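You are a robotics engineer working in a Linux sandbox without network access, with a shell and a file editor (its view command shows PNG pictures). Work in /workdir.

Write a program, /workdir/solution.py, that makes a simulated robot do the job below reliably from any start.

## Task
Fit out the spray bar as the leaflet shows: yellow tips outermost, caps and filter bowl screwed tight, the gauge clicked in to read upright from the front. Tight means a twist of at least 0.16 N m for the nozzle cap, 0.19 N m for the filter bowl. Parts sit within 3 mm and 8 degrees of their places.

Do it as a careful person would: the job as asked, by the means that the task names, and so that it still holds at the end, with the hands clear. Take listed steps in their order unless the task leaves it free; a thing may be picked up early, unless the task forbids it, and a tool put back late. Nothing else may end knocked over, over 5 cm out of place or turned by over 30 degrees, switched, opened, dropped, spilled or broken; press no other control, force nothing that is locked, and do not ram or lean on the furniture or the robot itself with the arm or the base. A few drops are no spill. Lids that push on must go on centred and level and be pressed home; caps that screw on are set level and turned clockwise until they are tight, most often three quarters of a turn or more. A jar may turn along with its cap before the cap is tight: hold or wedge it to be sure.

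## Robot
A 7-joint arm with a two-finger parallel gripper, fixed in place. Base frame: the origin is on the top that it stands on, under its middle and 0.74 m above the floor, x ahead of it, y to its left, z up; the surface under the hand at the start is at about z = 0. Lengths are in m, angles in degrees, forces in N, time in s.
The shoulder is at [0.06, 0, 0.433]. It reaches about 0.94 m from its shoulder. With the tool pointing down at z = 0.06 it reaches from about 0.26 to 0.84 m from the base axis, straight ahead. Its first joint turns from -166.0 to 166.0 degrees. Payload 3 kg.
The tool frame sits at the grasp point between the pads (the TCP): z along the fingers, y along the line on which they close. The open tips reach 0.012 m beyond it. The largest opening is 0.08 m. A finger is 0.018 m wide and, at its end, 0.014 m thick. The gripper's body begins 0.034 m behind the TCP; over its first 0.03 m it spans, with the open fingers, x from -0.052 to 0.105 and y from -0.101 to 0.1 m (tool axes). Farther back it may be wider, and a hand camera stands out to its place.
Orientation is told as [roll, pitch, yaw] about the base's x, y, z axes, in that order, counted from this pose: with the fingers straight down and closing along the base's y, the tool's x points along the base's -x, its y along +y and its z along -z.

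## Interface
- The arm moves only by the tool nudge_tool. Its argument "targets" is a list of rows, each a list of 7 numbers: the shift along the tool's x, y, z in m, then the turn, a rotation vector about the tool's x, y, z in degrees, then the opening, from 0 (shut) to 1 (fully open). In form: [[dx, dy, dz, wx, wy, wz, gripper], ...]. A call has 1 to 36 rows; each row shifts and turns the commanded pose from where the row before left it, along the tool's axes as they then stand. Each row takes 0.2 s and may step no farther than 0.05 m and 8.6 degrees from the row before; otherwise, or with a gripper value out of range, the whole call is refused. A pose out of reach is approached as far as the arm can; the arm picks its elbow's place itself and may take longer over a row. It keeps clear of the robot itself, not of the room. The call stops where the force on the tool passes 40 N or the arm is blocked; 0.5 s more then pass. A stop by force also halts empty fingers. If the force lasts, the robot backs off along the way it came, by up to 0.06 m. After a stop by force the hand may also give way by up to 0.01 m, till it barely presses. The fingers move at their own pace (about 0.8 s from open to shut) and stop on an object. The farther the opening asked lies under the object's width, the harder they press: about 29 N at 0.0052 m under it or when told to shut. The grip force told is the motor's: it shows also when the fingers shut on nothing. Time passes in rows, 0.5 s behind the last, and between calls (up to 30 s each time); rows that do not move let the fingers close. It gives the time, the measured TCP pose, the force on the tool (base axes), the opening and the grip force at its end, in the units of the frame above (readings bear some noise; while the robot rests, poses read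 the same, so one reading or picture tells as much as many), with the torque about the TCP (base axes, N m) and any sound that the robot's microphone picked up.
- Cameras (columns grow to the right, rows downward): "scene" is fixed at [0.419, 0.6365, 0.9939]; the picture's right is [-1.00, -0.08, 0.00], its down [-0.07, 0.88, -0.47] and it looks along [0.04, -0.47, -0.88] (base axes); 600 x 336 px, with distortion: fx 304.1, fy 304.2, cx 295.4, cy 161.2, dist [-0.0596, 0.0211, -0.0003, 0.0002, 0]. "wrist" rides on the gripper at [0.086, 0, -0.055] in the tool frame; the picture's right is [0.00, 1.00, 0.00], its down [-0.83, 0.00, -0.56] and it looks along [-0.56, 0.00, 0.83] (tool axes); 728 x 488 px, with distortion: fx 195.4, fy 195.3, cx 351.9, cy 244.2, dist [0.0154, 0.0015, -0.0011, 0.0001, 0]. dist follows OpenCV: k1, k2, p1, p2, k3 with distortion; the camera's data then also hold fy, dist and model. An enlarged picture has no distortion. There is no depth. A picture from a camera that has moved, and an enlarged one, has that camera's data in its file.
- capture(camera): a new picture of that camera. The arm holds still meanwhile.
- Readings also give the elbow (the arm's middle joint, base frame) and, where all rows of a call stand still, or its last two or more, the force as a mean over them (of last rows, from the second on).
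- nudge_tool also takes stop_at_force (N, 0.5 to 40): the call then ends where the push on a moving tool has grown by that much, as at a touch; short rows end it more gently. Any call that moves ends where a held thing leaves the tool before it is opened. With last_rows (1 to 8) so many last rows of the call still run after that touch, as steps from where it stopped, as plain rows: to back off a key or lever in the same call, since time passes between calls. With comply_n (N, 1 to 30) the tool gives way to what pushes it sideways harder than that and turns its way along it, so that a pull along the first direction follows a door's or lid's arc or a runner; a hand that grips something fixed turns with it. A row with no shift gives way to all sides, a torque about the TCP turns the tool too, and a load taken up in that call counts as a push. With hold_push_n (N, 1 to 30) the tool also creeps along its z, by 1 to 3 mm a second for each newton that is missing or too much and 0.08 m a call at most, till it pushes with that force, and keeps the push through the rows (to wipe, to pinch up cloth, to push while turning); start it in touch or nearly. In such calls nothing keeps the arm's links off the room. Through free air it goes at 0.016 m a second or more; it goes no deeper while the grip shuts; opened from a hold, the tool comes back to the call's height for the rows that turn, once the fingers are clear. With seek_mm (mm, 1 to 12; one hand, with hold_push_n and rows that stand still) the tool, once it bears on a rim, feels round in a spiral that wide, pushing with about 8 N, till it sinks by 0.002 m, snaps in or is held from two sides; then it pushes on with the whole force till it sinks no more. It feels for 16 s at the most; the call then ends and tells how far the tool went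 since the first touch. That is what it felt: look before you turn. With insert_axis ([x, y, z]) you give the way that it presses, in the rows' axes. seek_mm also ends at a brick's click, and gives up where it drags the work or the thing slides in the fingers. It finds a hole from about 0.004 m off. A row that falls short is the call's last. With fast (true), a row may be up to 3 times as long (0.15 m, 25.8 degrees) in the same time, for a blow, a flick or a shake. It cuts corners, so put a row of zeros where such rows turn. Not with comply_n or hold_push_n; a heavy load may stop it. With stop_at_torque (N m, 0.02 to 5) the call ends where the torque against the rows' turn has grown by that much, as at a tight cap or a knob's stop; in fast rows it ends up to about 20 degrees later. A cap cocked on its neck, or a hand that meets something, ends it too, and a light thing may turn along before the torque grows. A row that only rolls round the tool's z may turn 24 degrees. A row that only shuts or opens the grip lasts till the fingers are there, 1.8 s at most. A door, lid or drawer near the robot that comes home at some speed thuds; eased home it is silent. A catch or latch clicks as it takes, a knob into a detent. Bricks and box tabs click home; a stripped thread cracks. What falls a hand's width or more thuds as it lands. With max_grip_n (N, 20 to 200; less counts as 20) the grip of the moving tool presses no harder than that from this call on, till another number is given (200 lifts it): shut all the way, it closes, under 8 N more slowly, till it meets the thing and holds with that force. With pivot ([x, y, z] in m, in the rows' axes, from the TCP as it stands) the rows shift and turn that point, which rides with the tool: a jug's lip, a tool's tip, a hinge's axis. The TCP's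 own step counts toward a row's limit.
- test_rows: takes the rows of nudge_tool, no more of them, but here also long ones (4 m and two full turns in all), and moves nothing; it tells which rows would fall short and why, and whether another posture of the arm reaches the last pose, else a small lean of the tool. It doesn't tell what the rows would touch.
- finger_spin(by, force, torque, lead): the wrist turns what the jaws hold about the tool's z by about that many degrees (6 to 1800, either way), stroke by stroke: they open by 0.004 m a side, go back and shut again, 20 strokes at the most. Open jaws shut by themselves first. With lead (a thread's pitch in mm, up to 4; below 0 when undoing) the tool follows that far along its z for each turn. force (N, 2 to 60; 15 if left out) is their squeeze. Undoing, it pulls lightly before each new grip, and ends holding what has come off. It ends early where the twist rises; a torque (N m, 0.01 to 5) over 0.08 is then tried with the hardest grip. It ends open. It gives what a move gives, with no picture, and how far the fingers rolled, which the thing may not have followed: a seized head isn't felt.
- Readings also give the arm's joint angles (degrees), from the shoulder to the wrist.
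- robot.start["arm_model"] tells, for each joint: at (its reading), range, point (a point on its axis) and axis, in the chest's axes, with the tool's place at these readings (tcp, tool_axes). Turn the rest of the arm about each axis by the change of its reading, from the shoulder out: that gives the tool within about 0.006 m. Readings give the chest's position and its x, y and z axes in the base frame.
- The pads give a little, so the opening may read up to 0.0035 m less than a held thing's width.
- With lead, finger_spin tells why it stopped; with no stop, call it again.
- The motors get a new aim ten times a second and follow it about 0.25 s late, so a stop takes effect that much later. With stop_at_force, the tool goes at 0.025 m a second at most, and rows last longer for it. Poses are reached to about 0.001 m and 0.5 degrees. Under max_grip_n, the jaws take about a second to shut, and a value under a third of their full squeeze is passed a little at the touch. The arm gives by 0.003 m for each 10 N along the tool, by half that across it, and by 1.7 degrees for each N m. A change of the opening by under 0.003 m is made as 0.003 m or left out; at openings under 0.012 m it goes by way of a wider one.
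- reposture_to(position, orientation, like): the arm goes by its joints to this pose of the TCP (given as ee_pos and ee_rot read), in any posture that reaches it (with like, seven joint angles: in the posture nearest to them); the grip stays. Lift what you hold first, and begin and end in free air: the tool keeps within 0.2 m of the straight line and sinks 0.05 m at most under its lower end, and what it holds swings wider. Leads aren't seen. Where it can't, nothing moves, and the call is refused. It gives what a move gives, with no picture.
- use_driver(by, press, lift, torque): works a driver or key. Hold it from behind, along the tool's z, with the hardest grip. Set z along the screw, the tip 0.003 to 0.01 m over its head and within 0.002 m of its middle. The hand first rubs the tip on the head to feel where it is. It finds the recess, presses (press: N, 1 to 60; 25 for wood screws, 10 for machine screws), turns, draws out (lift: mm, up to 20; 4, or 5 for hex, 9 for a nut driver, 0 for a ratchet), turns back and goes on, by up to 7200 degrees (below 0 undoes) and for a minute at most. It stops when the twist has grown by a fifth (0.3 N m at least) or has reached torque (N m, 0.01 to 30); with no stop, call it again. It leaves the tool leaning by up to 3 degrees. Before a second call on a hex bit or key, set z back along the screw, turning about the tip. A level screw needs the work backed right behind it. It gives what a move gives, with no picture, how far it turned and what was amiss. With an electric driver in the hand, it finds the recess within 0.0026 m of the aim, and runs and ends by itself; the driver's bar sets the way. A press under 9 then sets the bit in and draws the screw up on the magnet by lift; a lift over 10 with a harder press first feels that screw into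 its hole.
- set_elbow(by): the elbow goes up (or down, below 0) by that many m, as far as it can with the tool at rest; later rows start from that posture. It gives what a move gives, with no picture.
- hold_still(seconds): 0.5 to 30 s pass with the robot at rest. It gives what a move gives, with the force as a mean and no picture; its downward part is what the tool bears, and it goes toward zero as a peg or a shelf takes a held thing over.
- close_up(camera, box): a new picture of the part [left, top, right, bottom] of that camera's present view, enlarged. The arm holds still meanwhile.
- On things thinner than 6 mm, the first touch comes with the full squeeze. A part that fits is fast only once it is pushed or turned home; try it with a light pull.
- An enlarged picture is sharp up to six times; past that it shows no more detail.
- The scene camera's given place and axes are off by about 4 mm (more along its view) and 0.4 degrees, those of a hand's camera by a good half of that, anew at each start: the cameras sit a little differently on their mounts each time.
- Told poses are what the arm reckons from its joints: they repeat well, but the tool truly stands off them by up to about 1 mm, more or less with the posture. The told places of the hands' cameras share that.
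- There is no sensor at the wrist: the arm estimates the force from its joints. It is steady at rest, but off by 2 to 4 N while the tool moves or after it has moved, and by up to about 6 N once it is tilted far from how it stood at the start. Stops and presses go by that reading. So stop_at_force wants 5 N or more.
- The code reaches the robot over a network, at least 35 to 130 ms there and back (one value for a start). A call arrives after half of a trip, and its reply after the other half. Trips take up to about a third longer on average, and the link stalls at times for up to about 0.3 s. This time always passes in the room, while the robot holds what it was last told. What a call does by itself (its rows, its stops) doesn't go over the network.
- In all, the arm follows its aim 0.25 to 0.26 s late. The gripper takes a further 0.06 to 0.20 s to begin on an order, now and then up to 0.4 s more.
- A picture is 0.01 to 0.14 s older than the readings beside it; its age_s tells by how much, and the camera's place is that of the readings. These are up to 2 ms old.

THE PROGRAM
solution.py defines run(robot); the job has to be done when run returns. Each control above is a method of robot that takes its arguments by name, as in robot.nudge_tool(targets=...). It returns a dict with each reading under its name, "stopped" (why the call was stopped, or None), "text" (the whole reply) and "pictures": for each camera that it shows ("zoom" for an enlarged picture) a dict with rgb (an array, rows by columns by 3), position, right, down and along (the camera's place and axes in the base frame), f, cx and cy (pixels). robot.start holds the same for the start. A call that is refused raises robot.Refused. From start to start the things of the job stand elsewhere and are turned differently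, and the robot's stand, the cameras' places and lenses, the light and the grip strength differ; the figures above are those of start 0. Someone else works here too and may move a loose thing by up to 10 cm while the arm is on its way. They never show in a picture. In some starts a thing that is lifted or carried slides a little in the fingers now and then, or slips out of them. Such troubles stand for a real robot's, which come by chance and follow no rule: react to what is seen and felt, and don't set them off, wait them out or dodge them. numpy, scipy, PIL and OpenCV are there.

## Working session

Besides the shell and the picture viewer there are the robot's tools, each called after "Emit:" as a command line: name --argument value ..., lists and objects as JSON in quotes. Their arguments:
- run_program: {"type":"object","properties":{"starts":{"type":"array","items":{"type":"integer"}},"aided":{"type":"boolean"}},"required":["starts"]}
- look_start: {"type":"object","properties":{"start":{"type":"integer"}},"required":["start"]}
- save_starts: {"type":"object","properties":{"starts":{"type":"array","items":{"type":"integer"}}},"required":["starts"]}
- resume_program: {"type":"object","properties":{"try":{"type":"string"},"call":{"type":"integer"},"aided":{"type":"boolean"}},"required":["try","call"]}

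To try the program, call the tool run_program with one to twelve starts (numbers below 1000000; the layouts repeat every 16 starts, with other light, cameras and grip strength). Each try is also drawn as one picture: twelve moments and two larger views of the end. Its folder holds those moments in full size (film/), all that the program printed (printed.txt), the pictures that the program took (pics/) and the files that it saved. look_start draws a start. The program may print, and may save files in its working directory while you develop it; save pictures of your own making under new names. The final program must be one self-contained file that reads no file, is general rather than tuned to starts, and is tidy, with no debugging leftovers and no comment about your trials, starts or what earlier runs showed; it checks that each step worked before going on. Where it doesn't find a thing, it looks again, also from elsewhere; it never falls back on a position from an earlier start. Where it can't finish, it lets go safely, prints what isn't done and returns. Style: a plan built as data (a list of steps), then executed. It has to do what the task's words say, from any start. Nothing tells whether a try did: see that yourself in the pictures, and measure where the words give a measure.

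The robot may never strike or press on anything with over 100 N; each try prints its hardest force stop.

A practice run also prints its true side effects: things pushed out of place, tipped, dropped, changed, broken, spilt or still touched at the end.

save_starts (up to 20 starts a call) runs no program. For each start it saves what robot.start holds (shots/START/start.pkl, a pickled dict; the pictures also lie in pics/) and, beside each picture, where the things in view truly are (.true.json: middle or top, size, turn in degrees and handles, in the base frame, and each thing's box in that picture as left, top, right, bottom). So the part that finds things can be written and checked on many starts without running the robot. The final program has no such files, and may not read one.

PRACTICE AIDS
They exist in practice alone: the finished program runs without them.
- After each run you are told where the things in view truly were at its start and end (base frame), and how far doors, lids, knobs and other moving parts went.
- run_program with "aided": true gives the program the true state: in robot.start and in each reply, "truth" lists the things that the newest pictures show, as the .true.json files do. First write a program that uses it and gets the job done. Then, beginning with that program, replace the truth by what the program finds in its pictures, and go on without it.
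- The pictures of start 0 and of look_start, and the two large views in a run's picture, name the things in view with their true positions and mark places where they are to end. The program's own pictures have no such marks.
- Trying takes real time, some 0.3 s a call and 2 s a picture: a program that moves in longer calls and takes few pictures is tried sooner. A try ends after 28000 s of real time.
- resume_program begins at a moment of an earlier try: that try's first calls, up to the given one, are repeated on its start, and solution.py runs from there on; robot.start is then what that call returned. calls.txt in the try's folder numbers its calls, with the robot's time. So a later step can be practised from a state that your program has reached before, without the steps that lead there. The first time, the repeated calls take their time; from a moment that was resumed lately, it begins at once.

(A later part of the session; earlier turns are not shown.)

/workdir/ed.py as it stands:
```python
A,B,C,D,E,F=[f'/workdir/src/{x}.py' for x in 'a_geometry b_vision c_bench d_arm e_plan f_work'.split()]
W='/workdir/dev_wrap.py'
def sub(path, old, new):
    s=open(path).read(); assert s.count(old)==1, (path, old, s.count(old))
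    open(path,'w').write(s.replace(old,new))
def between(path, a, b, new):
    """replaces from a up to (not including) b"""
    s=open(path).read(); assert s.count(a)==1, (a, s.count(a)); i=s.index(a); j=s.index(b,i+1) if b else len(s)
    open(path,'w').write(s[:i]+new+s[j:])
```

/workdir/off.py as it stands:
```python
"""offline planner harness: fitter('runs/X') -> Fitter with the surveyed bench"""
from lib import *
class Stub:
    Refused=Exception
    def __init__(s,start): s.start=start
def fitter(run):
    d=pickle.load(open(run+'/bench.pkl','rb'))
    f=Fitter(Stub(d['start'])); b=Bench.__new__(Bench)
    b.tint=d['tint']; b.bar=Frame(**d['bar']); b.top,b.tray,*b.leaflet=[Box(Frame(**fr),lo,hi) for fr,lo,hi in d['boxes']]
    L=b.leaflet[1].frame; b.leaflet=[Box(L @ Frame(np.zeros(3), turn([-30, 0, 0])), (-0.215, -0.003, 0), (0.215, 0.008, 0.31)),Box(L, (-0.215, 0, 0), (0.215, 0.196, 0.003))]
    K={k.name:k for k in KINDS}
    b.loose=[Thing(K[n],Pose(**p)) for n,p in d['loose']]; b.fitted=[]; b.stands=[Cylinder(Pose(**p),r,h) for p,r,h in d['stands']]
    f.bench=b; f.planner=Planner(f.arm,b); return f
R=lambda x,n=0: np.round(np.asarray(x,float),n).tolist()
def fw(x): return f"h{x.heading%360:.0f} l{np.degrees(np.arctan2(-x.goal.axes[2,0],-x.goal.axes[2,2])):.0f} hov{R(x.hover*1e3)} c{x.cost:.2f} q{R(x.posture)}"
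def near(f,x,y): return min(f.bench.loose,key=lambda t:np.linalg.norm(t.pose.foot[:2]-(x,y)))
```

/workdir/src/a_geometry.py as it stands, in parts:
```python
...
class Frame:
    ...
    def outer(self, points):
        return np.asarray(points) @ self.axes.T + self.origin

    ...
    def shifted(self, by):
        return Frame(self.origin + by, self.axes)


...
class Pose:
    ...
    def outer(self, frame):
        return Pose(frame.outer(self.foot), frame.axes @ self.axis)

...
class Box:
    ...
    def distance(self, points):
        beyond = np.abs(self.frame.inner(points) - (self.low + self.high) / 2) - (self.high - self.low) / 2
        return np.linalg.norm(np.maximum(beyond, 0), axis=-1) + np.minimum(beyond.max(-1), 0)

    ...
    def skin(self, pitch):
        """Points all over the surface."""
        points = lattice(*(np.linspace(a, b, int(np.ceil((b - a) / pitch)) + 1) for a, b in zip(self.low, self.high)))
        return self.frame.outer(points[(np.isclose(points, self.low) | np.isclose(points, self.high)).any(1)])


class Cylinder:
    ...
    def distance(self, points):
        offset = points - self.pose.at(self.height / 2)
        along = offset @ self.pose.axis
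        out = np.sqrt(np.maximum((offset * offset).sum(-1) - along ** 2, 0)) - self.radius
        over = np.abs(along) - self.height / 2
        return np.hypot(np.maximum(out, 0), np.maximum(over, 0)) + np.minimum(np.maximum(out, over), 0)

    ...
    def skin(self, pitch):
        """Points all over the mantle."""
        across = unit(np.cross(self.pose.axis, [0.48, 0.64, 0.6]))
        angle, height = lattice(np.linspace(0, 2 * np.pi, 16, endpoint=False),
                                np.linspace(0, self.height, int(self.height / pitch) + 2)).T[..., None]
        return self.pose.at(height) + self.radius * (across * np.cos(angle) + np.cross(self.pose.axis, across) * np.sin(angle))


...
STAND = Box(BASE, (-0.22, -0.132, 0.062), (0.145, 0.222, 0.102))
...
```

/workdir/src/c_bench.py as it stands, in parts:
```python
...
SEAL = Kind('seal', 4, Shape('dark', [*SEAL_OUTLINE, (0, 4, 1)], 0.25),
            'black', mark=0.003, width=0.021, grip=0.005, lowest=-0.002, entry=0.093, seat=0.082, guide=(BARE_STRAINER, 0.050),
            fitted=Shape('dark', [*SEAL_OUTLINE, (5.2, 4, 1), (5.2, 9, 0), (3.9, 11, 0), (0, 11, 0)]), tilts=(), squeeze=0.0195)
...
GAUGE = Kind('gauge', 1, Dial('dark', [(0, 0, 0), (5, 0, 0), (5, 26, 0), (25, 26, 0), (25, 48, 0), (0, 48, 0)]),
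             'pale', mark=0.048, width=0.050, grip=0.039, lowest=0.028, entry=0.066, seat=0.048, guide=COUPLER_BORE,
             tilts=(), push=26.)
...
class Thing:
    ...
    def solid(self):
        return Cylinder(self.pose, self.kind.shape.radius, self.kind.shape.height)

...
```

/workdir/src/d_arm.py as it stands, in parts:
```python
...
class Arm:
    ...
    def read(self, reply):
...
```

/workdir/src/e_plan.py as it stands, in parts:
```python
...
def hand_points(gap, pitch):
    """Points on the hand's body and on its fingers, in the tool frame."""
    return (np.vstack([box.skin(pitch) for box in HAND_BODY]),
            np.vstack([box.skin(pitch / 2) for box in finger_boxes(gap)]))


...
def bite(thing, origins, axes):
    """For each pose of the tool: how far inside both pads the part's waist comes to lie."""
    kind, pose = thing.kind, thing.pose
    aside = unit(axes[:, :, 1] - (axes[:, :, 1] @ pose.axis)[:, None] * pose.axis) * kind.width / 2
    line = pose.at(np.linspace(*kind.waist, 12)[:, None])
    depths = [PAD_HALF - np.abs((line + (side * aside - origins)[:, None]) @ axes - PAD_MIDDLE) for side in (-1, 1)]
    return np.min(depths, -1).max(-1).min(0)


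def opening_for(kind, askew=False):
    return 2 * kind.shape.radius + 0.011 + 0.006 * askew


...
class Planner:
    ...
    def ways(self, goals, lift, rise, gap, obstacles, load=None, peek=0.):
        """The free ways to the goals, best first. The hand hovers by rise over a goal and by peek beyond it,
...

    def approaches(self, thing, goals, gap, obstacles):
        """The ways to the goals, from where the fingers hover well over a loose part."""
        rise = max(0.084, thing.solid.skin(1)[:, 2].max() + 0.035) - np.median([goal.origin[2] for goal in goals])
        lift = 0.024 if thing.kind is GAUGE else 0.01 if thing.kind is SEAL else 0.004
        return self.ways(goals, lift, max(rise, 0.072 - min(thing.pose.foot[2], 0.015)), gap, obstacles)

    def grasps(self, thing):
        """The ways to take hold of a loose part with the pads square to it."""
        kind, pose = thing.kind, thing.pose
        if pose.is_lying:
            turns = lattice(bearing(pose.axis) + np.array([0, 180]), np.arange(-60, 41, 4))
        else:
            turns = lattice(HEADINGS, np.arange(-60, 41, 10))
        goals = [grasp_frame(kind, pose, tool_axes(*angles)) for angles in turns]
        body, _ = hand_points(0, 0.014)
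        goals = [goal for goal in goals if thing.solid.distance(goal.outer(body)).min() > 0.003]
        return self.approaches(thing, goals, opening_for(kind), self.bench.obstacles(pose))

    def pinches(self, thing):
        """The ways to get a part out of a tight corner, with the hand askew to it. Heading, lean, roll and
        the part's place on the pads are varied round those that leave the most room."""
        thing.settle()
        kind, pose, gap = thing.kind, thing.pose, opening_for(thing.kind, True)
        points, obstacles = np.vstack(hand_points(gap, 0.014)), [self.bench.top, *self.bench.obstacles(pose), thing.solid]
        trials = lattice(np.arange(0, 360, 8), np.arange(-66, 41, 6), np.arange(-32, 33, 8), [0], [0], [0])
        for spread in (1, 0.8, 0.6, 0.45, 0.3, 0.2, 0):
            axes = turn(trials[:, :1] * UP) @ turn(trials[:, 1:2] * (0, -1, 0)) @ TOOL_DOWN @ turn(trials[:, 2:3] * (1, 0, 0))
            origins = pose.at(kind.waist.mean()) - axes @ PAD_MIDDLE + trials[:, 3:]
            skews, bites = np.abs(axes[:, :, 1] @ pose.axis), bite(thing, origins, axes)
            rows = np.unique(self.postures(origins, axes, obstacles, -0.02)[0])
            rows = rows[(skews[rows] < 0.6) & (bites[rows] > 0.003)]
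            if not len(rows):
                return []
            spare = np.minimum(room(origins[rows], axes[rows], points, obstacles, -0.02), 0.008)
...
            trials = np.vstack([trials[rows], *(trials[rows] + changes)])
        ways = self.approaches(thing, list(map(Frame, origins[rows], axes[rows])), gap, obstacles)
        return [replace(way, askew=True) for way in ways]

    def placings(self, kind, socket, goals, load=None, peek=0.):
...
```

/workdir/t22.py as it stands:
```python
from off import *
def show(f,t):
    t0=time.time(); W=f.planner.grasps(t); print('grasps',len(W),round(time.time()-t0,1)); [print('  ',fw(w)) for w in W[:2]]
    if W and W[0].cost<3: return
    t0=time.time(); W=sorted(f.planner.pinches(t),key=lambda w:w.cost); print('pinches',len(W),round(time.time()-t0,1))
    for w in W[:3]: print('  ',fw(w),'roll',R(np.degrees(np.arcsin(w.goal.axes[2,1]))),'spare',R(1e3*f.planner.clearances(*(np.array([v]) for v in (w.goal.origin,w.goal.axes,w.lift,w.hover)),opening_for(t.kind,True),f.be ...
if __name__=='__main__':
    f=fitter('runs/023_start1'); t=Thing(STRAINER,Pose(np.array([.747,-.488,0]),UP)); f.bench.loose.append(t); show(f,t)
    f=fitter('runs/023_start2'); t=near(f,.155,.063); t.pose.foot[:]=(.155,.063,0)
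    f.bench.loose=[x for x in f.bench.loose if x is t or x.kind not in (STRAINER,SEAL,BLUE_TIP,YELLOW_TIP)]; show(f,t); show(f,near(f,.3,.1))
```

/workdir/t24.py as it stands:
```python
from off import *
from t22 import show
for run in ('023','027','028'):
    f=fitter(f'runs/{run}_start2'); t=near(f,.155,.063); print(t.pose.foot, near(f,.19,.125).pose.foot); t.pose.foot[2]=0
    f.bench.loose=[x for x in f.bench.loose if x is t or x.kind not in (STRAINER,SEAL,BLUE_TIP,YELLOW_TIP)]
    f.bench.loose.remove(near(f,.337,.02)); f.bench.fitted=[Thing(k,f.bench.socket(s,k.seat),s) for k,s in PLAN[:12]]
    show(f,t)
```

```bash
cd /workdir && python - <<'E'
from ed import *
between(E,"    def approaches(","    def grasps",'''    def approaches(self, thing, goals, obstacles, askew=False):
        """The ways to the goals, from where the fingers hover well over a loose part."""
        rise = max(0.084, thing.solid.skin(1)[:, 2].max() + 0.035) - np.median([goal.origin[2] for goal in goals])
        rise = max(rise, 0.072 - min(thing.pose.foot[2], 0.015))
        lift = {GAUGE: 0.024, SEAL: 0.01}.get(thing.kind, 0. if askew else 0.004)
        return [replace(way, askew=askew) for way in self.ways(goals, lift, rise, opening_for(thing.kind, askew), obstacles)]

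''')
sub(E,"return self.approaches(thing, goals, opening_for(kind), self.bench.obstacles(pose))","return self.approaches(thing, goals, self.bench.obstacles(pose))")
sub(E,"""        ways = self.approaches(thing, list(map(Frame, origins[rows], axes[rows])), gap, obstacles)
        return [replace(way, askew=True) for way in ways]
""","""        return self.approaches(thing, list(map(Frame, origins[rows], axes[rows])), obstacles, True)
""")
sub(E,"""        kind, pose, gap = thing.kind, thing.pose, opening_for(thing.kind, True)
        points, obstacles = np.vstack(hand_points(gap, 0.014)), [self.bench.top, *self.bench.obstacles(pose), thing.solid]
""","""        kind, pose = thing.kind, thing.pose
        points = np.vstack(hand_points(opening_for(kind, True), 0.014))
        obstacles = [self.bench.top, *self.bench.obstacles(pose), thing.solid]
""")
E
cat >> t22.py <<'E'
def binds(f,t,w):
    b=f.bench; pts=np.vstack(hand_points(opening_for(t.kind,True),.004))
    nm=lambda o: 'stand' if o is STAND else 'top' if o is b.top else 'leaflet' if o in b.leaflet else f'cyl{R(o.pose.foot*1e3)}' if isinstance(o,Cylinder) else f'box{R(o.high*1e3)}'
    L=[]
    for o in [b.top]+b.obstacles():
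        D=np.array([o.distance(w.goal.shifted(w.hover*s).outer(pts)) for s in np.linspace(0,1,9)]); k,i=np.unravel_index(D.argmin(),D.shape); L.append((R(D.min()*1e3,1),nm(o),int(k),R(pts[i]*1e3)))
    print('    ',sorted(L)[:5])
E
sed -i 's/    for w in W\[:3\]: print/    if W: binds(f,t,W[0])\n    for w in W[:3]: print/' t22.py
python - <<'E'
s=open('/workdir/t22.py').read(); i=s.index('def binds'); j=s.index("if __name__")
open('/workdir/t22.py','w').write(s[:j]+s[i:]+s[j:i])
E
python t24.py; python t22.py | head -6
```

```text
[ 0.15461107  0.06319923 -0.00242874] [0.19025597 0.1256787  0.00681567]
grasps 0 0.1
pinches 40 13.4
     [(0.2, 'cyl[190.0, 126.0, 7.0]', 0, [2.0, 65.0, -34.0]), (3.4, 'stand', 0, [27.0, -103.0, -55.0]), (3.7, 'top', 0, [-52.0, -16.0, -45.0]), (4.3, 'cyl[300.0, 101.0, 0.0]', 0, [-32.0, 92.0, -102.0]), (5.1, 'cyl[155.0, 63.0, 0.0]', 0, [-9.0, -19.0, 12.0])]
   h338 l-55 hov[94.0, -51.0, 72.0] c1.89 q[-41.0, 33.0, 25.0, 152.0, -1.0, 53.0, 4.0] roll 10.0 spare [3.4] bite [3.1] [-6.8, -3.0, 11.9]
   h337 l-55 hov[93.0, -53.0, 72.0] c1.93 q[-29.0, 30.0, 15.0, 152.0, 8.0, 53.0, -3.0] roll 10.0 spare [3.4] bite [3.9] [-7.1, -1.5, 11.2]
   h337 l-56 hov[95.0, -55.0, 72.0] c1.94 q[-30.0, 31.0, 16.0, 151.0, 8.0, 54.0, -3.0] roll 11.0 spare [3.3] bite [3.2] [-8.1, -4.6, 11.8]
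[ 0.1548362   0.06251065 -0.00270334] [0.19055524 0.12529742 0.00700675]
grasps 0 0.1
pinches 40 13.3
     [(2.0, 'stand', 0, [27.0, -103.0, -59.0]), (2.6, 'cyl[191.0, 125.0, 7.0]', 0, [2.0, 69.0, -34.0]), (3.4, 'top', 0, [-9.0, -34.0, 12.0]), (3.6, 'cyl[155.0, 63.0, 0.0]', 0, [-9.0, -19.0, 12.0]), (5.3, 'cyl[300.0, 101.0, 0.0]', 1, [-32.0, 96.0, -79.0])]
   h336 l-55 hov[89.0, -55.0, 72.0] c1.90 q[-32.0, 30.0, 17.0, 153.0, 8.0, 52.0, -3.0] roll 10.0 spare [3.4] bite [3.0] [-6.4, -4.4, 12.0]
   h337 l-56 hov[93.0, -54.0, 72.0] c1.93 q[-29.0, 30.0, 15.0, 152.0, 8.0, 53.0, -4.0] roll 10.0 spare [3.3] bite [3.4] [-7.5, 0.2, 11.6]
   h336 l-55 hov[92.0, -55.0, 72.0] c1.93 q[-31.0, 30.0, 16.0, 152.0, 8.0, 53.0, -3.0] roll 10.0 spare [3.3] bite [4.1] [-7.3, -2.9, 10.9]
[ 0.15469422  0.06275516 -0.00272297] [0.190482   0.12540185 0.00678993]
grasps 0 0.1
pinches 40 13.7
     [(0.5, 'cyl[190.0, 125.0, 7.0]', 0, [-2.0, 77.0, -34.0]), (2.5, 'stand', 0, [27.0, -103.0, -59.0]), (3.6, 'top', 0, [-9.0, -34.0, 12.0]), (4.4, 'cyl[60.0, 0.0, 100.0]', 0, [98.0, -15.0, -47.0]), (5.9, 'cyl[155.0, 63.0, 0.0]', 0, [-9.0, -19.0, 12.0])]
   h337 l-55 hov[91.0, -52.0, 72.0] c1.88 q[-30.0, 30.0, 15.0, 153.0, 8.0, 52.0, -4.0] roll 10.0 spare [3.4] bite [3.5] [-7.3, -2.0, 11.6]
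   h338 l-54 hov[89.0, -51.0, 72.0] c1.88 q[-29.0, 30.0, 16.0, 153.0, 9.0, 52.0, -3.0] roll 10.0 spare [3.4] bite [3.2] [-6.5, -3.5, 11.9]
   h337 l-56 hov[94.0, -54.0, 72.0] c1.89 q[-30.0, 30.0, 15.0, 152.0, 8.0, 54.0, -3.0] roll 10.0 spare [3.4] bite [3.4] [-7.0, -3.7, 11.6]
grasps 0 0.2
pinches 0 14.3
grasps 0 0.1
pinches 40 12.6
     [(1.3, 'cyl[190.0, 126.0, 7.0]', 0, [-2.0, 77.0, -34.0]), (2.9, 'stand', 0, [27.0, -103.0, -59.0]), (3.8, 'top', 0, [-52.0, -16.0, -45.0]), (5.1, 'cyl[300.0, 101.0, 0.0]', 1, [-32.0, 96.0, -83.0]), (5.2, 'cyl[60.0, 0.0, 100.0]', 0, [98.0, -15.0, -47.0])]
   h337 l-56 hov[94.0, -54.0, 72.0] c1.77 q[-29.0, 30.0, 15.0, 152.0, 8.0, 54.0, -4.0] roll 10.0 spare [3.7] bite [3.0] [-8.0, -1.2, 11.9]
```

```bash
cd /workdir && ls && wc -l src/*.py && cat build.sh && cat src/a_geometry.py
```

```text
__pycache__
build.sh
cal0.npy
cal_0.npy
cal_16.npy
cal_32.npy
cal_48.npy
dev_common.py
dev_wrap.py
ed.py
ex1.py
ex2.py
ex3.py
ex4.py
ex5.py
ex6.py
ex7.py
exbase.py
exlib.py
fitshape.py
fs2.py
lg.sh
lib.py
m1.py
m2.py
m3.py
m4.py
m5.py
m6.py
meas.py
mk.sh
off.py
pics
runs
sh.sh
sheet.py
shots
solution.py
src
src_bak1
src_bak2
st.py
start0
t1.py
t10.py
t11.py
t12.py
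t13.py
t14.py
t15.py
t16.py
t17.py
t18.py
t19.py
t2.py
t20.py
t21.py
t22.py
t23.py
t24.py
t3.py
t4.py
t5.py
t6.py
t7.py
t8.py
t9.py
tools.py
tr.sh
v
vw.py
x_four.py
x_last.py
x_survey.py
x_tip.py
  185 src/a_geometry.py
  355 src/b_vision.py
  331 src/c_bench.py
  178 src/d_arm.py
  257 src/e_plan.py
  453 src/f_work.py
 1759 total
#!/bin/sh
# build.sh            -> dev build (logs);  build.sh extra.py -> dev build with an extra file;  build.sh final -> clean build
cd /workdir
if [ "$1" = final ]; then cat src/*.py > solution.py; else cat src/*.py dev_common.py dev_wrap.py "$@" > solution.py; fi
python -m py_compile solution.py
"""Fits out the pretreat spray bar: finds the parts with the wrist camera and puts them on in the leaflet's order."""
from contextlib import contextmanager, suppress
from dataclasses import dataclass, replace

import cv2
import numpy as np
from scipy import ndimage
from scipy.sparse.csgraph import dijkstra
from scipy.spatial.transform import Rotation

MM = 1e-3
UP = np.array([0., 0., 1.])
TOOL_DOWN = np.diag([-1., 1., -1.])


class Trouble(Exception):
    """Something did not go as it should."""


# ---------------------------------------------------------------- geometry

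def unit(vector):
    return vector / np.maximum(np.linalg.norm(vector, axis=-1, keepdims=True), 1e-12)


def turn(rotation_vector):
    """The matrix of a rotation vector given in degrees."""
    return Rotation.from_rotvec(rotation_vector, degrees=True).as_matrix()


def angle_between(a, b):
    return np.degrees(np.arccos(np.clip(unit(a) @ unit(b), -1, 1)))


def bearing(vector):
    return np.degrees(np.arctan2(vector[..., 1], vector[..., 0]))


def level(heading):
    """The level unit vector of a heading."""
    return np.array([np.cos(np.radians(heading)), np.sin(np.radians(heading)), 0.])


def tool_axes(heading, lean=0.):
    """Tool axes with the camera facing the heading and the fingers leaning that way from straight down."""
    return turn(UP * heading) @ turn([0, -lean, 0]) @ TOOL_DOWN


def lattice(*ranges):
    """All combinations of the ranges, one to a row."""
    return np.stack(np.meshgrid(*ranges, indexing='ij'), -1).reshape(-1, len(ranges))


@dataclass
class Frame:
    """An origin and three axes (columns)."""
    origin: np.ndarray
    axes: np.ndarray

    @staticmethod
    def on_bench(x, y, heading):
        return Frame(np.array([x, y, 0.]), turn(UP * heading))

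    def outer(self, points):
        return np.asarray(points) @ self.axes.T + self.origin

    def inner(self, points):
        return (np.asarray(points) - self.origin) @ self.axes

    def __matmul__(self, other):
        return Frame(self.outer(other.origin), self.axes @ other.axes)

    def inverse(self):
        return Frame(-self.origin @ self.axes, self.axes.T)

    def shifted(self, by):
        return Frame(self.origin + by, self.axes)


BASE = Frame(np.zeros(3), np.eye(3))


@dataclass
class Pose:
    """Where a round part is: the middle of its foot, and its axis from the foot to the head."""
    foot: np.ndarray
    axis: np.ndarray

    def at(self, height):
        return self.foot + self.axis * height

    def outer(self, frame):
        return Pose(frame.outer(self.foot), frame.axes @ self.axis)

    def inner(self, frame):
        return Pose(frame.inner(self.foot), self.axis @ frame.axes)

    @property
    def is_lying(self):
        return abs(self.axis[2]) < 0.9


class Box:
    def __init__(self, frame, low, high):
        self.frame, self.low, self.high = frame, np.minimum(low, high), np.maximum(low, high)

    def distance(self, points):
        beyond = np.abs(self.frame.inner(points) - (self.low + self.high) / 2) - (self.high - self.low) / 2
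        return np.linalg.norm(np.maximum(beyond, 0), axis=-1) + np.minimum(beyond.max(-1), 0)

    def hides(self, eye, points, margin=0.):
        """Which of the points lie behind the box, seen from the eye."""
        start = self.frame.inner(eye)
        way = self.frame.inner(points) - start + 1e-12
        a, b = (self.low - margin - start) / way, (self.high + margin - start) / way
        near, far = np.minimum(a, b).max(-1), np.maximum(a, b).min(-1)
        return (near < far) & (near < 1) & (far > 0)

    def grown(self, by):
        return Box(self.frame, self.low - by, self.high + by)

    def skin(self, pitch):
        """Points all over the surface."""
        points = lattice(*(np.linspace(a, b, int(np.ceil((b - a) / pitch)) + 1) for a, b in zip(self.low, self.high)))
        return self.frame.outer(points[(np.isclose(points, self.low) | np.isclose(points, self.high)).any(1)])


class Cylinder:
    def __init__(self, pose, radius, height):
        self.pose, self.radius, self.height = pose, radius, height

    def distance(self, points):
        offset = points - self.pose.at(self.height / 2)
        along = offset @ self.pose.axis
        out = np.sqrt(np.maximum((offset * offset).sum(-1) - along ** 2, 0)) - self.radius
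        over = np.abs(along) - self.height / 2
        return np.hypot(np.maximum(out, 0), np.maximum(over, 0)) + np.minimum(np.maximum(out, over), 0)

    def hides(self, eye, points, margin=0.):
        return self.distance(np.linspace(eye, points, 60)).min(0) < margin

    def skin(self, pitch):
        """Points all over the mantle."""
        across = unit(np.cross(self.pose.axis, [0.48, 0.64, 0.6]))
        angle, height = lattice(np.linspace(0, 2 * np.pi, 16, endpoint=False),
                                np.linspace(0, self.height, int(self.height / pitch) + 2)).T[..., None]
        return self.pose.at(height) + self.radius * (across * np.cos(angle) + np.cross(self.pose.axis, across) * np.sin(angle))


def clearance(points, obstacles):
    """The distance from each point to the nearest obstacle."""
    nearest = np.ones(points.shape[:-1])
    for obstacle in obstacles:
        nearest = np.minimum(nearest, obstacle.distance(points))
    return nearest


# ---------------------------------------------------------------- the robot's own shape

PAD_MIDDLE, PAD_HALF = np.array([0., 0., 0.0034]), np.array([0.009, 0.04, 0.0086])
STAND = Box(BASE, (-0.22, -0.132, 0.062), (0.145, 0.222, 0.102))
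ROBOT_BODY = [
    STAND,
    Box(BASE, (-0.10, -0.10, 0.10), (0.07, 0.10, 0.25)),
    Cylinder(Pose(np.array([0.06, 0., 0.10]), UP), 0.074, 0.40),
    Cylinder(Pose(np.array([-0.17, 0.17, 0.10]), UP), 0.05, 1.2),
]
HAND_BODY = [
    Box(BASE, (-0.021, -0.101, -0.055), (0.021, 0.101, -0.034)),
    Box(BASE, (-0.027, -0.103, -0.075), (0.027, 0.103, -0.055)),
    Box(BASE, (-0.032, -0.104, -0.106), (0.032, 0.104, -0.075)),
    Box(BASE, (-0.052, -0.016, -0.086), (-0.025, 0.016, -0.045)),
    Box(BASE, (0.03, -0.006, -0.098), (0.08, 0.006, -0.066)),
    Box(Frame(np.array([0.086, 0., -0.055]), turn([0, -34, 0])), (-0.015, -0.015, -0.028), (0.015, 0.015, 0.)),
]


def finger_boxes(gap):
    """The two fingers in the tool frame: pad, shank and root."""
    return [Box(BASE, (-half, side * (gap / 2 + inside), top), (half, side * (gap / 2 + outside), bottom))
            for side in (-1, 1)
            for half, inside, outside, top, bottom in ((0.009, 0., 0.0145, -0.006, 0.012),
                                                       (0.010, 0.009, 0.022, -0.018, -0.006),
                                                       (0.011, 0.013, 0.027, -0.034, -0.018))]
```

```bash
cd /workdir && cat src/e_plan.py
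```

```text
# ---------------------------------------------------------------- planning

HEADINGS, LEANS = np.arange(0, 360, 10), np.arange(-90, 71, 10)
TRAVEL_LAYER = Box(BASE, (-2, -2, -1), (2, 2, 0.048))


def hand_points(gap, pitch):
    """Points on the hand's body and on its fingers, in the tool frame."""
    return (np.vstack([box.skin(pitch) for box in HAND_BODY]),
            np.vstack([box.skin(pitch / 2) for box in finger_boxes(gap)]))


def room(origins, axes, points, obstacles, floor=0.):
    """For each pose of the tool: how far the points that ride with it stay from the obstacles, if over the floor."""
    nearest, span = np.full(len(origins), 0.05), np.linalg.norm(points, axis=1).max()
    placed = points @ axes.transpose(0, 2, 1) + origins[:, None]
    for obstacle in obstacles:
        near = (obstacle.distance(origins) < span + nearest) & (nearest > floor)
        if near.any():
            nearest[near] = np.minimum(nearest[near], obstacle.distance(placed[near]).min(1))
    return nearest


def pad_reach(direction):
    """How far a pad reaches from its middle along a direction of the tool frame."""
    return np.abs(direction[..., ::2]) @ PAD_HALF[::2]


def grasp_frame(kind, pose, axes):
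    """The tool's frame for holding a part with given tool axes, with the pads clear of the bench."""
    middle = pose.at(max(kind.grip, kind.lowest + pad_reach(pose.axis @ axes)))
    middle[2] = max(middle[2], 0.0012 + pad_reach(axes[2]))
    return Frame(middle - axes @ PAD_MIDDLE, axes)


def bite(thing, origins, axes):
    """For each pose of the tool: how far inside both pads the part's waist comes to lie."""
    kind, pose = thing.kind, thing.pose
    aside = unit(axes[:, :, 1] - (axes[:, :, 1] @ pose.axis)[:, None] * pose.axis) * kind.width / 2
    line = pose.at(np.linspace(*kind.waist, 12)[:, None])
    depths = [PAD_HALF - np.abs((line + (side * aside - origins)[:, None]) @ axes - PAD_MIDDLE) for side in (-1, 1)]
    return np.min(depths, -1).max(-1).min(0)


def opening_for(kind, askew=False):
    return 2 * kind.shape.radius + 0.011 + 0.006 * askew


def between_pads(held):
    """The pose, in the tool frame, into which the closing fingers bring a part."""
    return Pose(held.foot * (1, 0, 1), unit(held.axis * (1, 0, 1)))


def upright_lean(held):
    """The tool's lean at which a held part stands upright."""
    return np.degrees(np.arctan2(-held.axis[0], -held.axis[2]))


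def upright_axes(held, heading):
    """Tool axes near a heading with which a held part stands upright."""
    axes = tool_axes(heading, upright_lean(held))
    return turn(np.degrees(np.cross(axes @ held.axis, UP))) @ axes


@dataclass
class Way:
    """How the hand gets to a goal: it hovers in a posture, goes straight to a point over the goal, then down."""
    goal: Frame
    lift: np.ndarray
    hover: np.ndarray
    posture: np.ndarray
    cost: float
    index: int
    askew: bool = False

    @property
    def heading(self):
        return bearing(self.goal.axes[:, 1]) - 90


class Planner:
    def __init__(self, arm, bench):
        self.arm, self.bench, self.model = arm, bench, arm.model
        self.chance = np.random.default_rng(0)

    def clearances(self, origins, axes, lifts, hovers, gap, obstacles, load=None):
        """The least room that the hand, and its load above the goal, have along each way."""
        body, fingers = hand_points(gap, 0.014)
        least = np.full(len(origins), 0.05)
        for shift, loaded in ((0 * lifts, False), (lifts, False), *((lifts + (hovers - lifts) * k / 4, True) for k in range(1, 5))):
            free = least > 0
            if free.any():
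                at, turned = (origins + shift)[free], axes[free]
                riders = np.vstack([fingers, load]) if loaded and load is not None else fingers
                least[free] = np.minimum(least[free], np.minimum(room(at, turned, body, [self.bench.top] + obstacles),
                                                                 room(at, turned, riders, obstacles)))
        return least

    def posture_costs(self, postures):
        margin = np.minimum(postures - self.model.low, self.model.high - postures)
        stretched = np.maximum(62 - postures[:, 3], 0)
        return (np.maximum(14 - margin, 0) ** 2).sum(1) / 100 + (stretched / 14) ** 2 + np.abs(postures[:, [2, 4]]).sum(1) / 200

    def solve(self, origins, axes, postures, obstacles):
        """Postures near the given ones for poses of the tool, and their costs: infinite where they won't do."""
        postures, reached = self.model.inverse(origins, axes, postures)
        links = self.model.link_clearance(postures, [self.bench.top] + obstacles)
        costs = self.posture_costs(postures) + np.maximum(1 - links / 0.03, 0)
        return postures, np.where(reached & (links > 0.003) & (postures[:, 3] > 28), costs, np.inf)

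    def postures(self, origins, axes, obstacles, floor=0.):
        """The postures for those poses of the tool that leave room for the hand: the pose's index, posture and cost."""
        indices = np.flatnonzero(room(origins, axes, hand_points(0, 0.06)[0], [self.bench.top] + obstacles, floor) > floor)
        if not len(indices):
            return indices, np.zeros((0, 7)), np.zeros(0)
        seeds = self.model.seeds(origins[indices], axes[indices])
        indices = np.repeat(indices, seeds.shape[1])
        postures, costs = self.solve(origins[indices], axes[indices], seeds.reshape(-1, 7), obstacles)
        return tuple(array[np.isfinite(costs)] for array in (indices, postures, costs))

    def ways(self, goals, lift, rise, gap, obstacles, load=None, peek=0.):
        """The free ways to the goals, best first. The hand hovers by rise over a goal and by peek beyond it,
        or back along the fingers, and comes down the last stretch by lift."""
        origins, axes = np.array([goal.origin for goal in goals]), np.array([goal.axes for goal in goals])
        indices, postures, costs = self.postures(origins, axes, obstacles)
        options = []
        for index in np.unique(indices):
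            _, across, along = axes[index].T
            if abs(across[2]) < 0.1:
                options.append((index, UP * rise + np.cross(across, UP) * peek))
            if 0.4 < -along[2] < 0.99 and not peek:
                options.append((index, UP * lift + along * (rise - lift) / along[2]))
        if not options:
            return []
        chosen, hovers = map(np.array, zip(*options))
        spare = self.clearances(origins[chosen], axes[chosen], UP * lift + 0 * hovers, hovers, gap, obstacles, load)
        option, row = np.nonzero((chosen[:, None] == indices) & (spare[:, None] > 0.0015))
        if not len(row):
            return []
        indices, hovers, spare = chosen[option], hovers[option], spare[option]
        postures, hover_costs = self.solve(origins[indices] + hovers, axes[indices], postures[row], obstacles)
        aside = np.abs((bearing(axes[indices, :, 1]) - bearing(origins[indices] - self.model.shoulder) + 90) % 360 - 180)
        costs = np.maximum(costs[row], hover_costs) + 3 * np.maximum(1 - spare / 0.012, 0) ** 2 + aside / 500 + np.hypot(*hovers[:, :2].T)
        found = {}
        for k in np.argsort(costs)[:np.isfinite(costs).sum()]:
            found.setdefault(indices[k], Way(goals[indices[k]], UP * lift, hovers[k], postures[k], costs[k], indices[k]))
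        return list(found.values())

    def approaches(self, thing, goals, obstacles, askew=False):
        """The ways to the goals, from where the fingers hover well over a loose part."""
        rise = max(0.084, thing.solid.skin(1)[:, 2].max() + 0.035) - np.median([goal.origin[2] for goal in goals])
        rise = max(rise, 0.072 - min(thing.pose.foot[2], 0.015))
        lift = {GAUGE: 0.024, SEAL: 0.01}.get(thing.kind, 0. if askew else 0.004)
        return [replace(way, askew=askew) for way in self.ways(goals, lift, rise, opening_for(thing.kind, askew), obstacles)]

    def grasps(self, thing):
        """The ways to take hold of a loose part with the pads square to it."""
        kind, pose = thing.kind, thing.pose
        if pose.is_lying:
            turns = lattice(bearing(pose.axis) + np.array([0, 180]), np.arange(-60, 41, 4))
        else:
            turns = lattice(HEADINGS, np.arange(-60, 41, 10))
        goals = [grasp_frame(kind, pose, tool_axes(*angles)) for angles in turns]
        body, _ = hand_points(0, 0.014)
        goals = [goal for goal in goals if thing.solid.distance(goal.outer(body)).min() > 0.003]
        return self.approaches(thing, goals, self.bench.obstacles(pose))

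    def pinches(self, thing):
        """The ways to get a part out of a tight corner, with the hand askew to it. Heading, lean, roll and
        the part's place on the pads are varied round those that leave the most room."""
        thing.settle()
        kind, pose = thing.kind, thing.pose
        points = np.vstack(hand_points(opening_for(kind, True), 0.014))
        obstacles = [self.bench.top, *self.bench.obstacles(pose), thing.solid]
        trials = lattice(np.arange(0, 360, 8), np.arange(-66, 41, 6), np.arange(-32, 33, 8), [0], [0], [0])
        for spread in (1, 0.8, 0.6, 0.45, 0.3, 0.2, 0):
            axes = turn(trials[:, :1] * UP) @ turn(trials[:, 1:2] * (0, -1, 0)) @ TOOL_DOWN @ turn(trials[:, 2:3] * (1, 0, 0))
            origins = pose.at(kind.waist.mean()) - axes @ PAD_MIDDLE + trials[:, 3:]
            skews, bites = np.abs(axes[:, :, 1] @ pose.axis), bite(thing, origins, axes)
            rows = np.unique(self.postures(origins, axes, obstacles, -0.02)[0])
            rows = rows[(skews[rows] < 0.6) & (bites[rows] > 0.003)]
            if not len(rows):
                return []
            spare = np.minimum(room(origins[rows], axes[rows], points, obstacles, -0.02), 0.008)
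            rows = rows[np.argsort(0.004 * skews[rows] - spare - 0.2 * bites[rows])[:40]]
            changes = self.chance.normal(0, spread, (25, len(rows), 6)) * (4, 4, 4, 0.003, 0.003, 0.003)
            trials = np.vstack([trials[rows], *(trials[rows] + changes)])
        return self.approaches(thing, list(map(Frame, origins[rows], axes[rows])), obstacles, True)

    def placings(self, kind, socket, goals, load=None, peek=0.):
        """The ways to bring a part to its socket with the tool at one of the goals."""
        way_in = kind.entry - kind.seat
        return self.ways(goals, way_in + 0.004, way_in + 0.016, opening_for(kind),
                         self.bench.obstacles(self.bench.socket(socket)), load, peek)

    def free_spots(self, kind, near):
        """Places on the bench where a part can stand and be taken from straight above, the handiest first."""
        spots = patch(np.arange(-0.3, 0.8, 0.02), np.arange(-0.7, 0.7, 0.02))
        reach = np.linalg.norm((spots - self.model.shoulder)[:, :2], axis=1)
        spots = spots[self.bench.holds(spots[:, :2], 0.08) & (reach > 0.31) & (reach < 0.66)]
        obstacles = self.bench.obstacles()
        low = clearance(spots + UP * 0.01, obstacles) - kind.shape.radius
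        high = clearance(spots + UP * 0.09, [*self.bench.leaflet, *self.bench.walls(), *ROBOT_BODY])
        costs = np.linalg.norm(spots - near, axis=1) + 8 * np.maximum(0.08 - low, 0) + 4 * np.maximum(0.16 - high, 0)
        chosen = []
        for spot in spots[np.argsort(costs)][np.sort(costs) < 1.2]:
            if len(chosen) < 8 and all(np.linalg.norm(spot - other) > 0.06 for other in chosen):
                chosen.append(spot)
        return chosen

    def route(self, posture, load=None):
        """Postures that lead from the arm's to the given one on free straight lines of the joints."""
        points = np.vstack([*hand_points(self.arm.gap, 0.03), *([] if load is None else [load])])
        obstacles = self.bench.obstacles()

        def spare(postures):
            tcp, axes, _, _ = self.model.forward(postures)
            return tcp, np.minimum(room(tcp, axes, points, obstacles + [TRAVEL_LAYER]),
                                   self.model.link_clearance(postures, obstacles + [self.bench.top]))

        ends = np.array([self.arm.posture, posture])
        end_points, end_room = spare(ends)

        def is_free(postures):
            tcp, free = spare(postures)
            needed = (end_room - 0.003 + 0.15 * np.linalg.norm(tcp[:, None] - end_points, axis=2)).min(1)
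            return free > np.minimum(needed, 0.02)

        nodes = self.waypoints(ends)
        nodes = np.vstack([ends, nodes[is_free(nodes)]])
        steps = np.abs(nodes[:, None] - nodes) * (1, 1.5, 1, 1.5, 0.5, 0.5, 0.2)
        lengths, checked = np.linalg.norm(steps, axis=2) + 15, set()
        while True:
            total, before = dijkstra(lengths, indices=1, return_predecessors=True)
            if np.isinf(total[0]):
                raise Trouble('the arm has no free route')
            path = [0]
            while path[-1] != 1:
                path.append(before[path[-1]])
            for a, b in set(zip(path, path[1:])) - checked:
                count = int(np.abs(nodes[a] - nodes[b]).max() / 2) + 3
                if not is_free(np.linspace(nodes[a], nodes[b], count)).all():
                    lengths[a, b] = lengths[b, a] = np.inf
                    break
                checked.add((a, b))
            else:
                return nodes[path[1:]]

    def waypoints(self, ends):
        """Postures above two given ones and between them."""
        tcp, axes, _, _ = self.model.forward(ends)
        raised = [self.model.inverse(tcp + UP * rise, axes, ends) for rise in (0.025, 0.06, 0.12, 0.2)]
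        high = self.model.seeds(tcp, axes)[:, 0] * (1, 0, 0, 0, 0, 0, 1) + (0, -12, 0, 132, 0, 56, 0)
        blends = [np.linspace(*(ends + (high - ends) * share), 4) for share in (0.06, 0.12, 0.2, 0.35, 0.6, 1)]
        return np.vstack([postures[reached] for postures, reached in raised] + blends)
```

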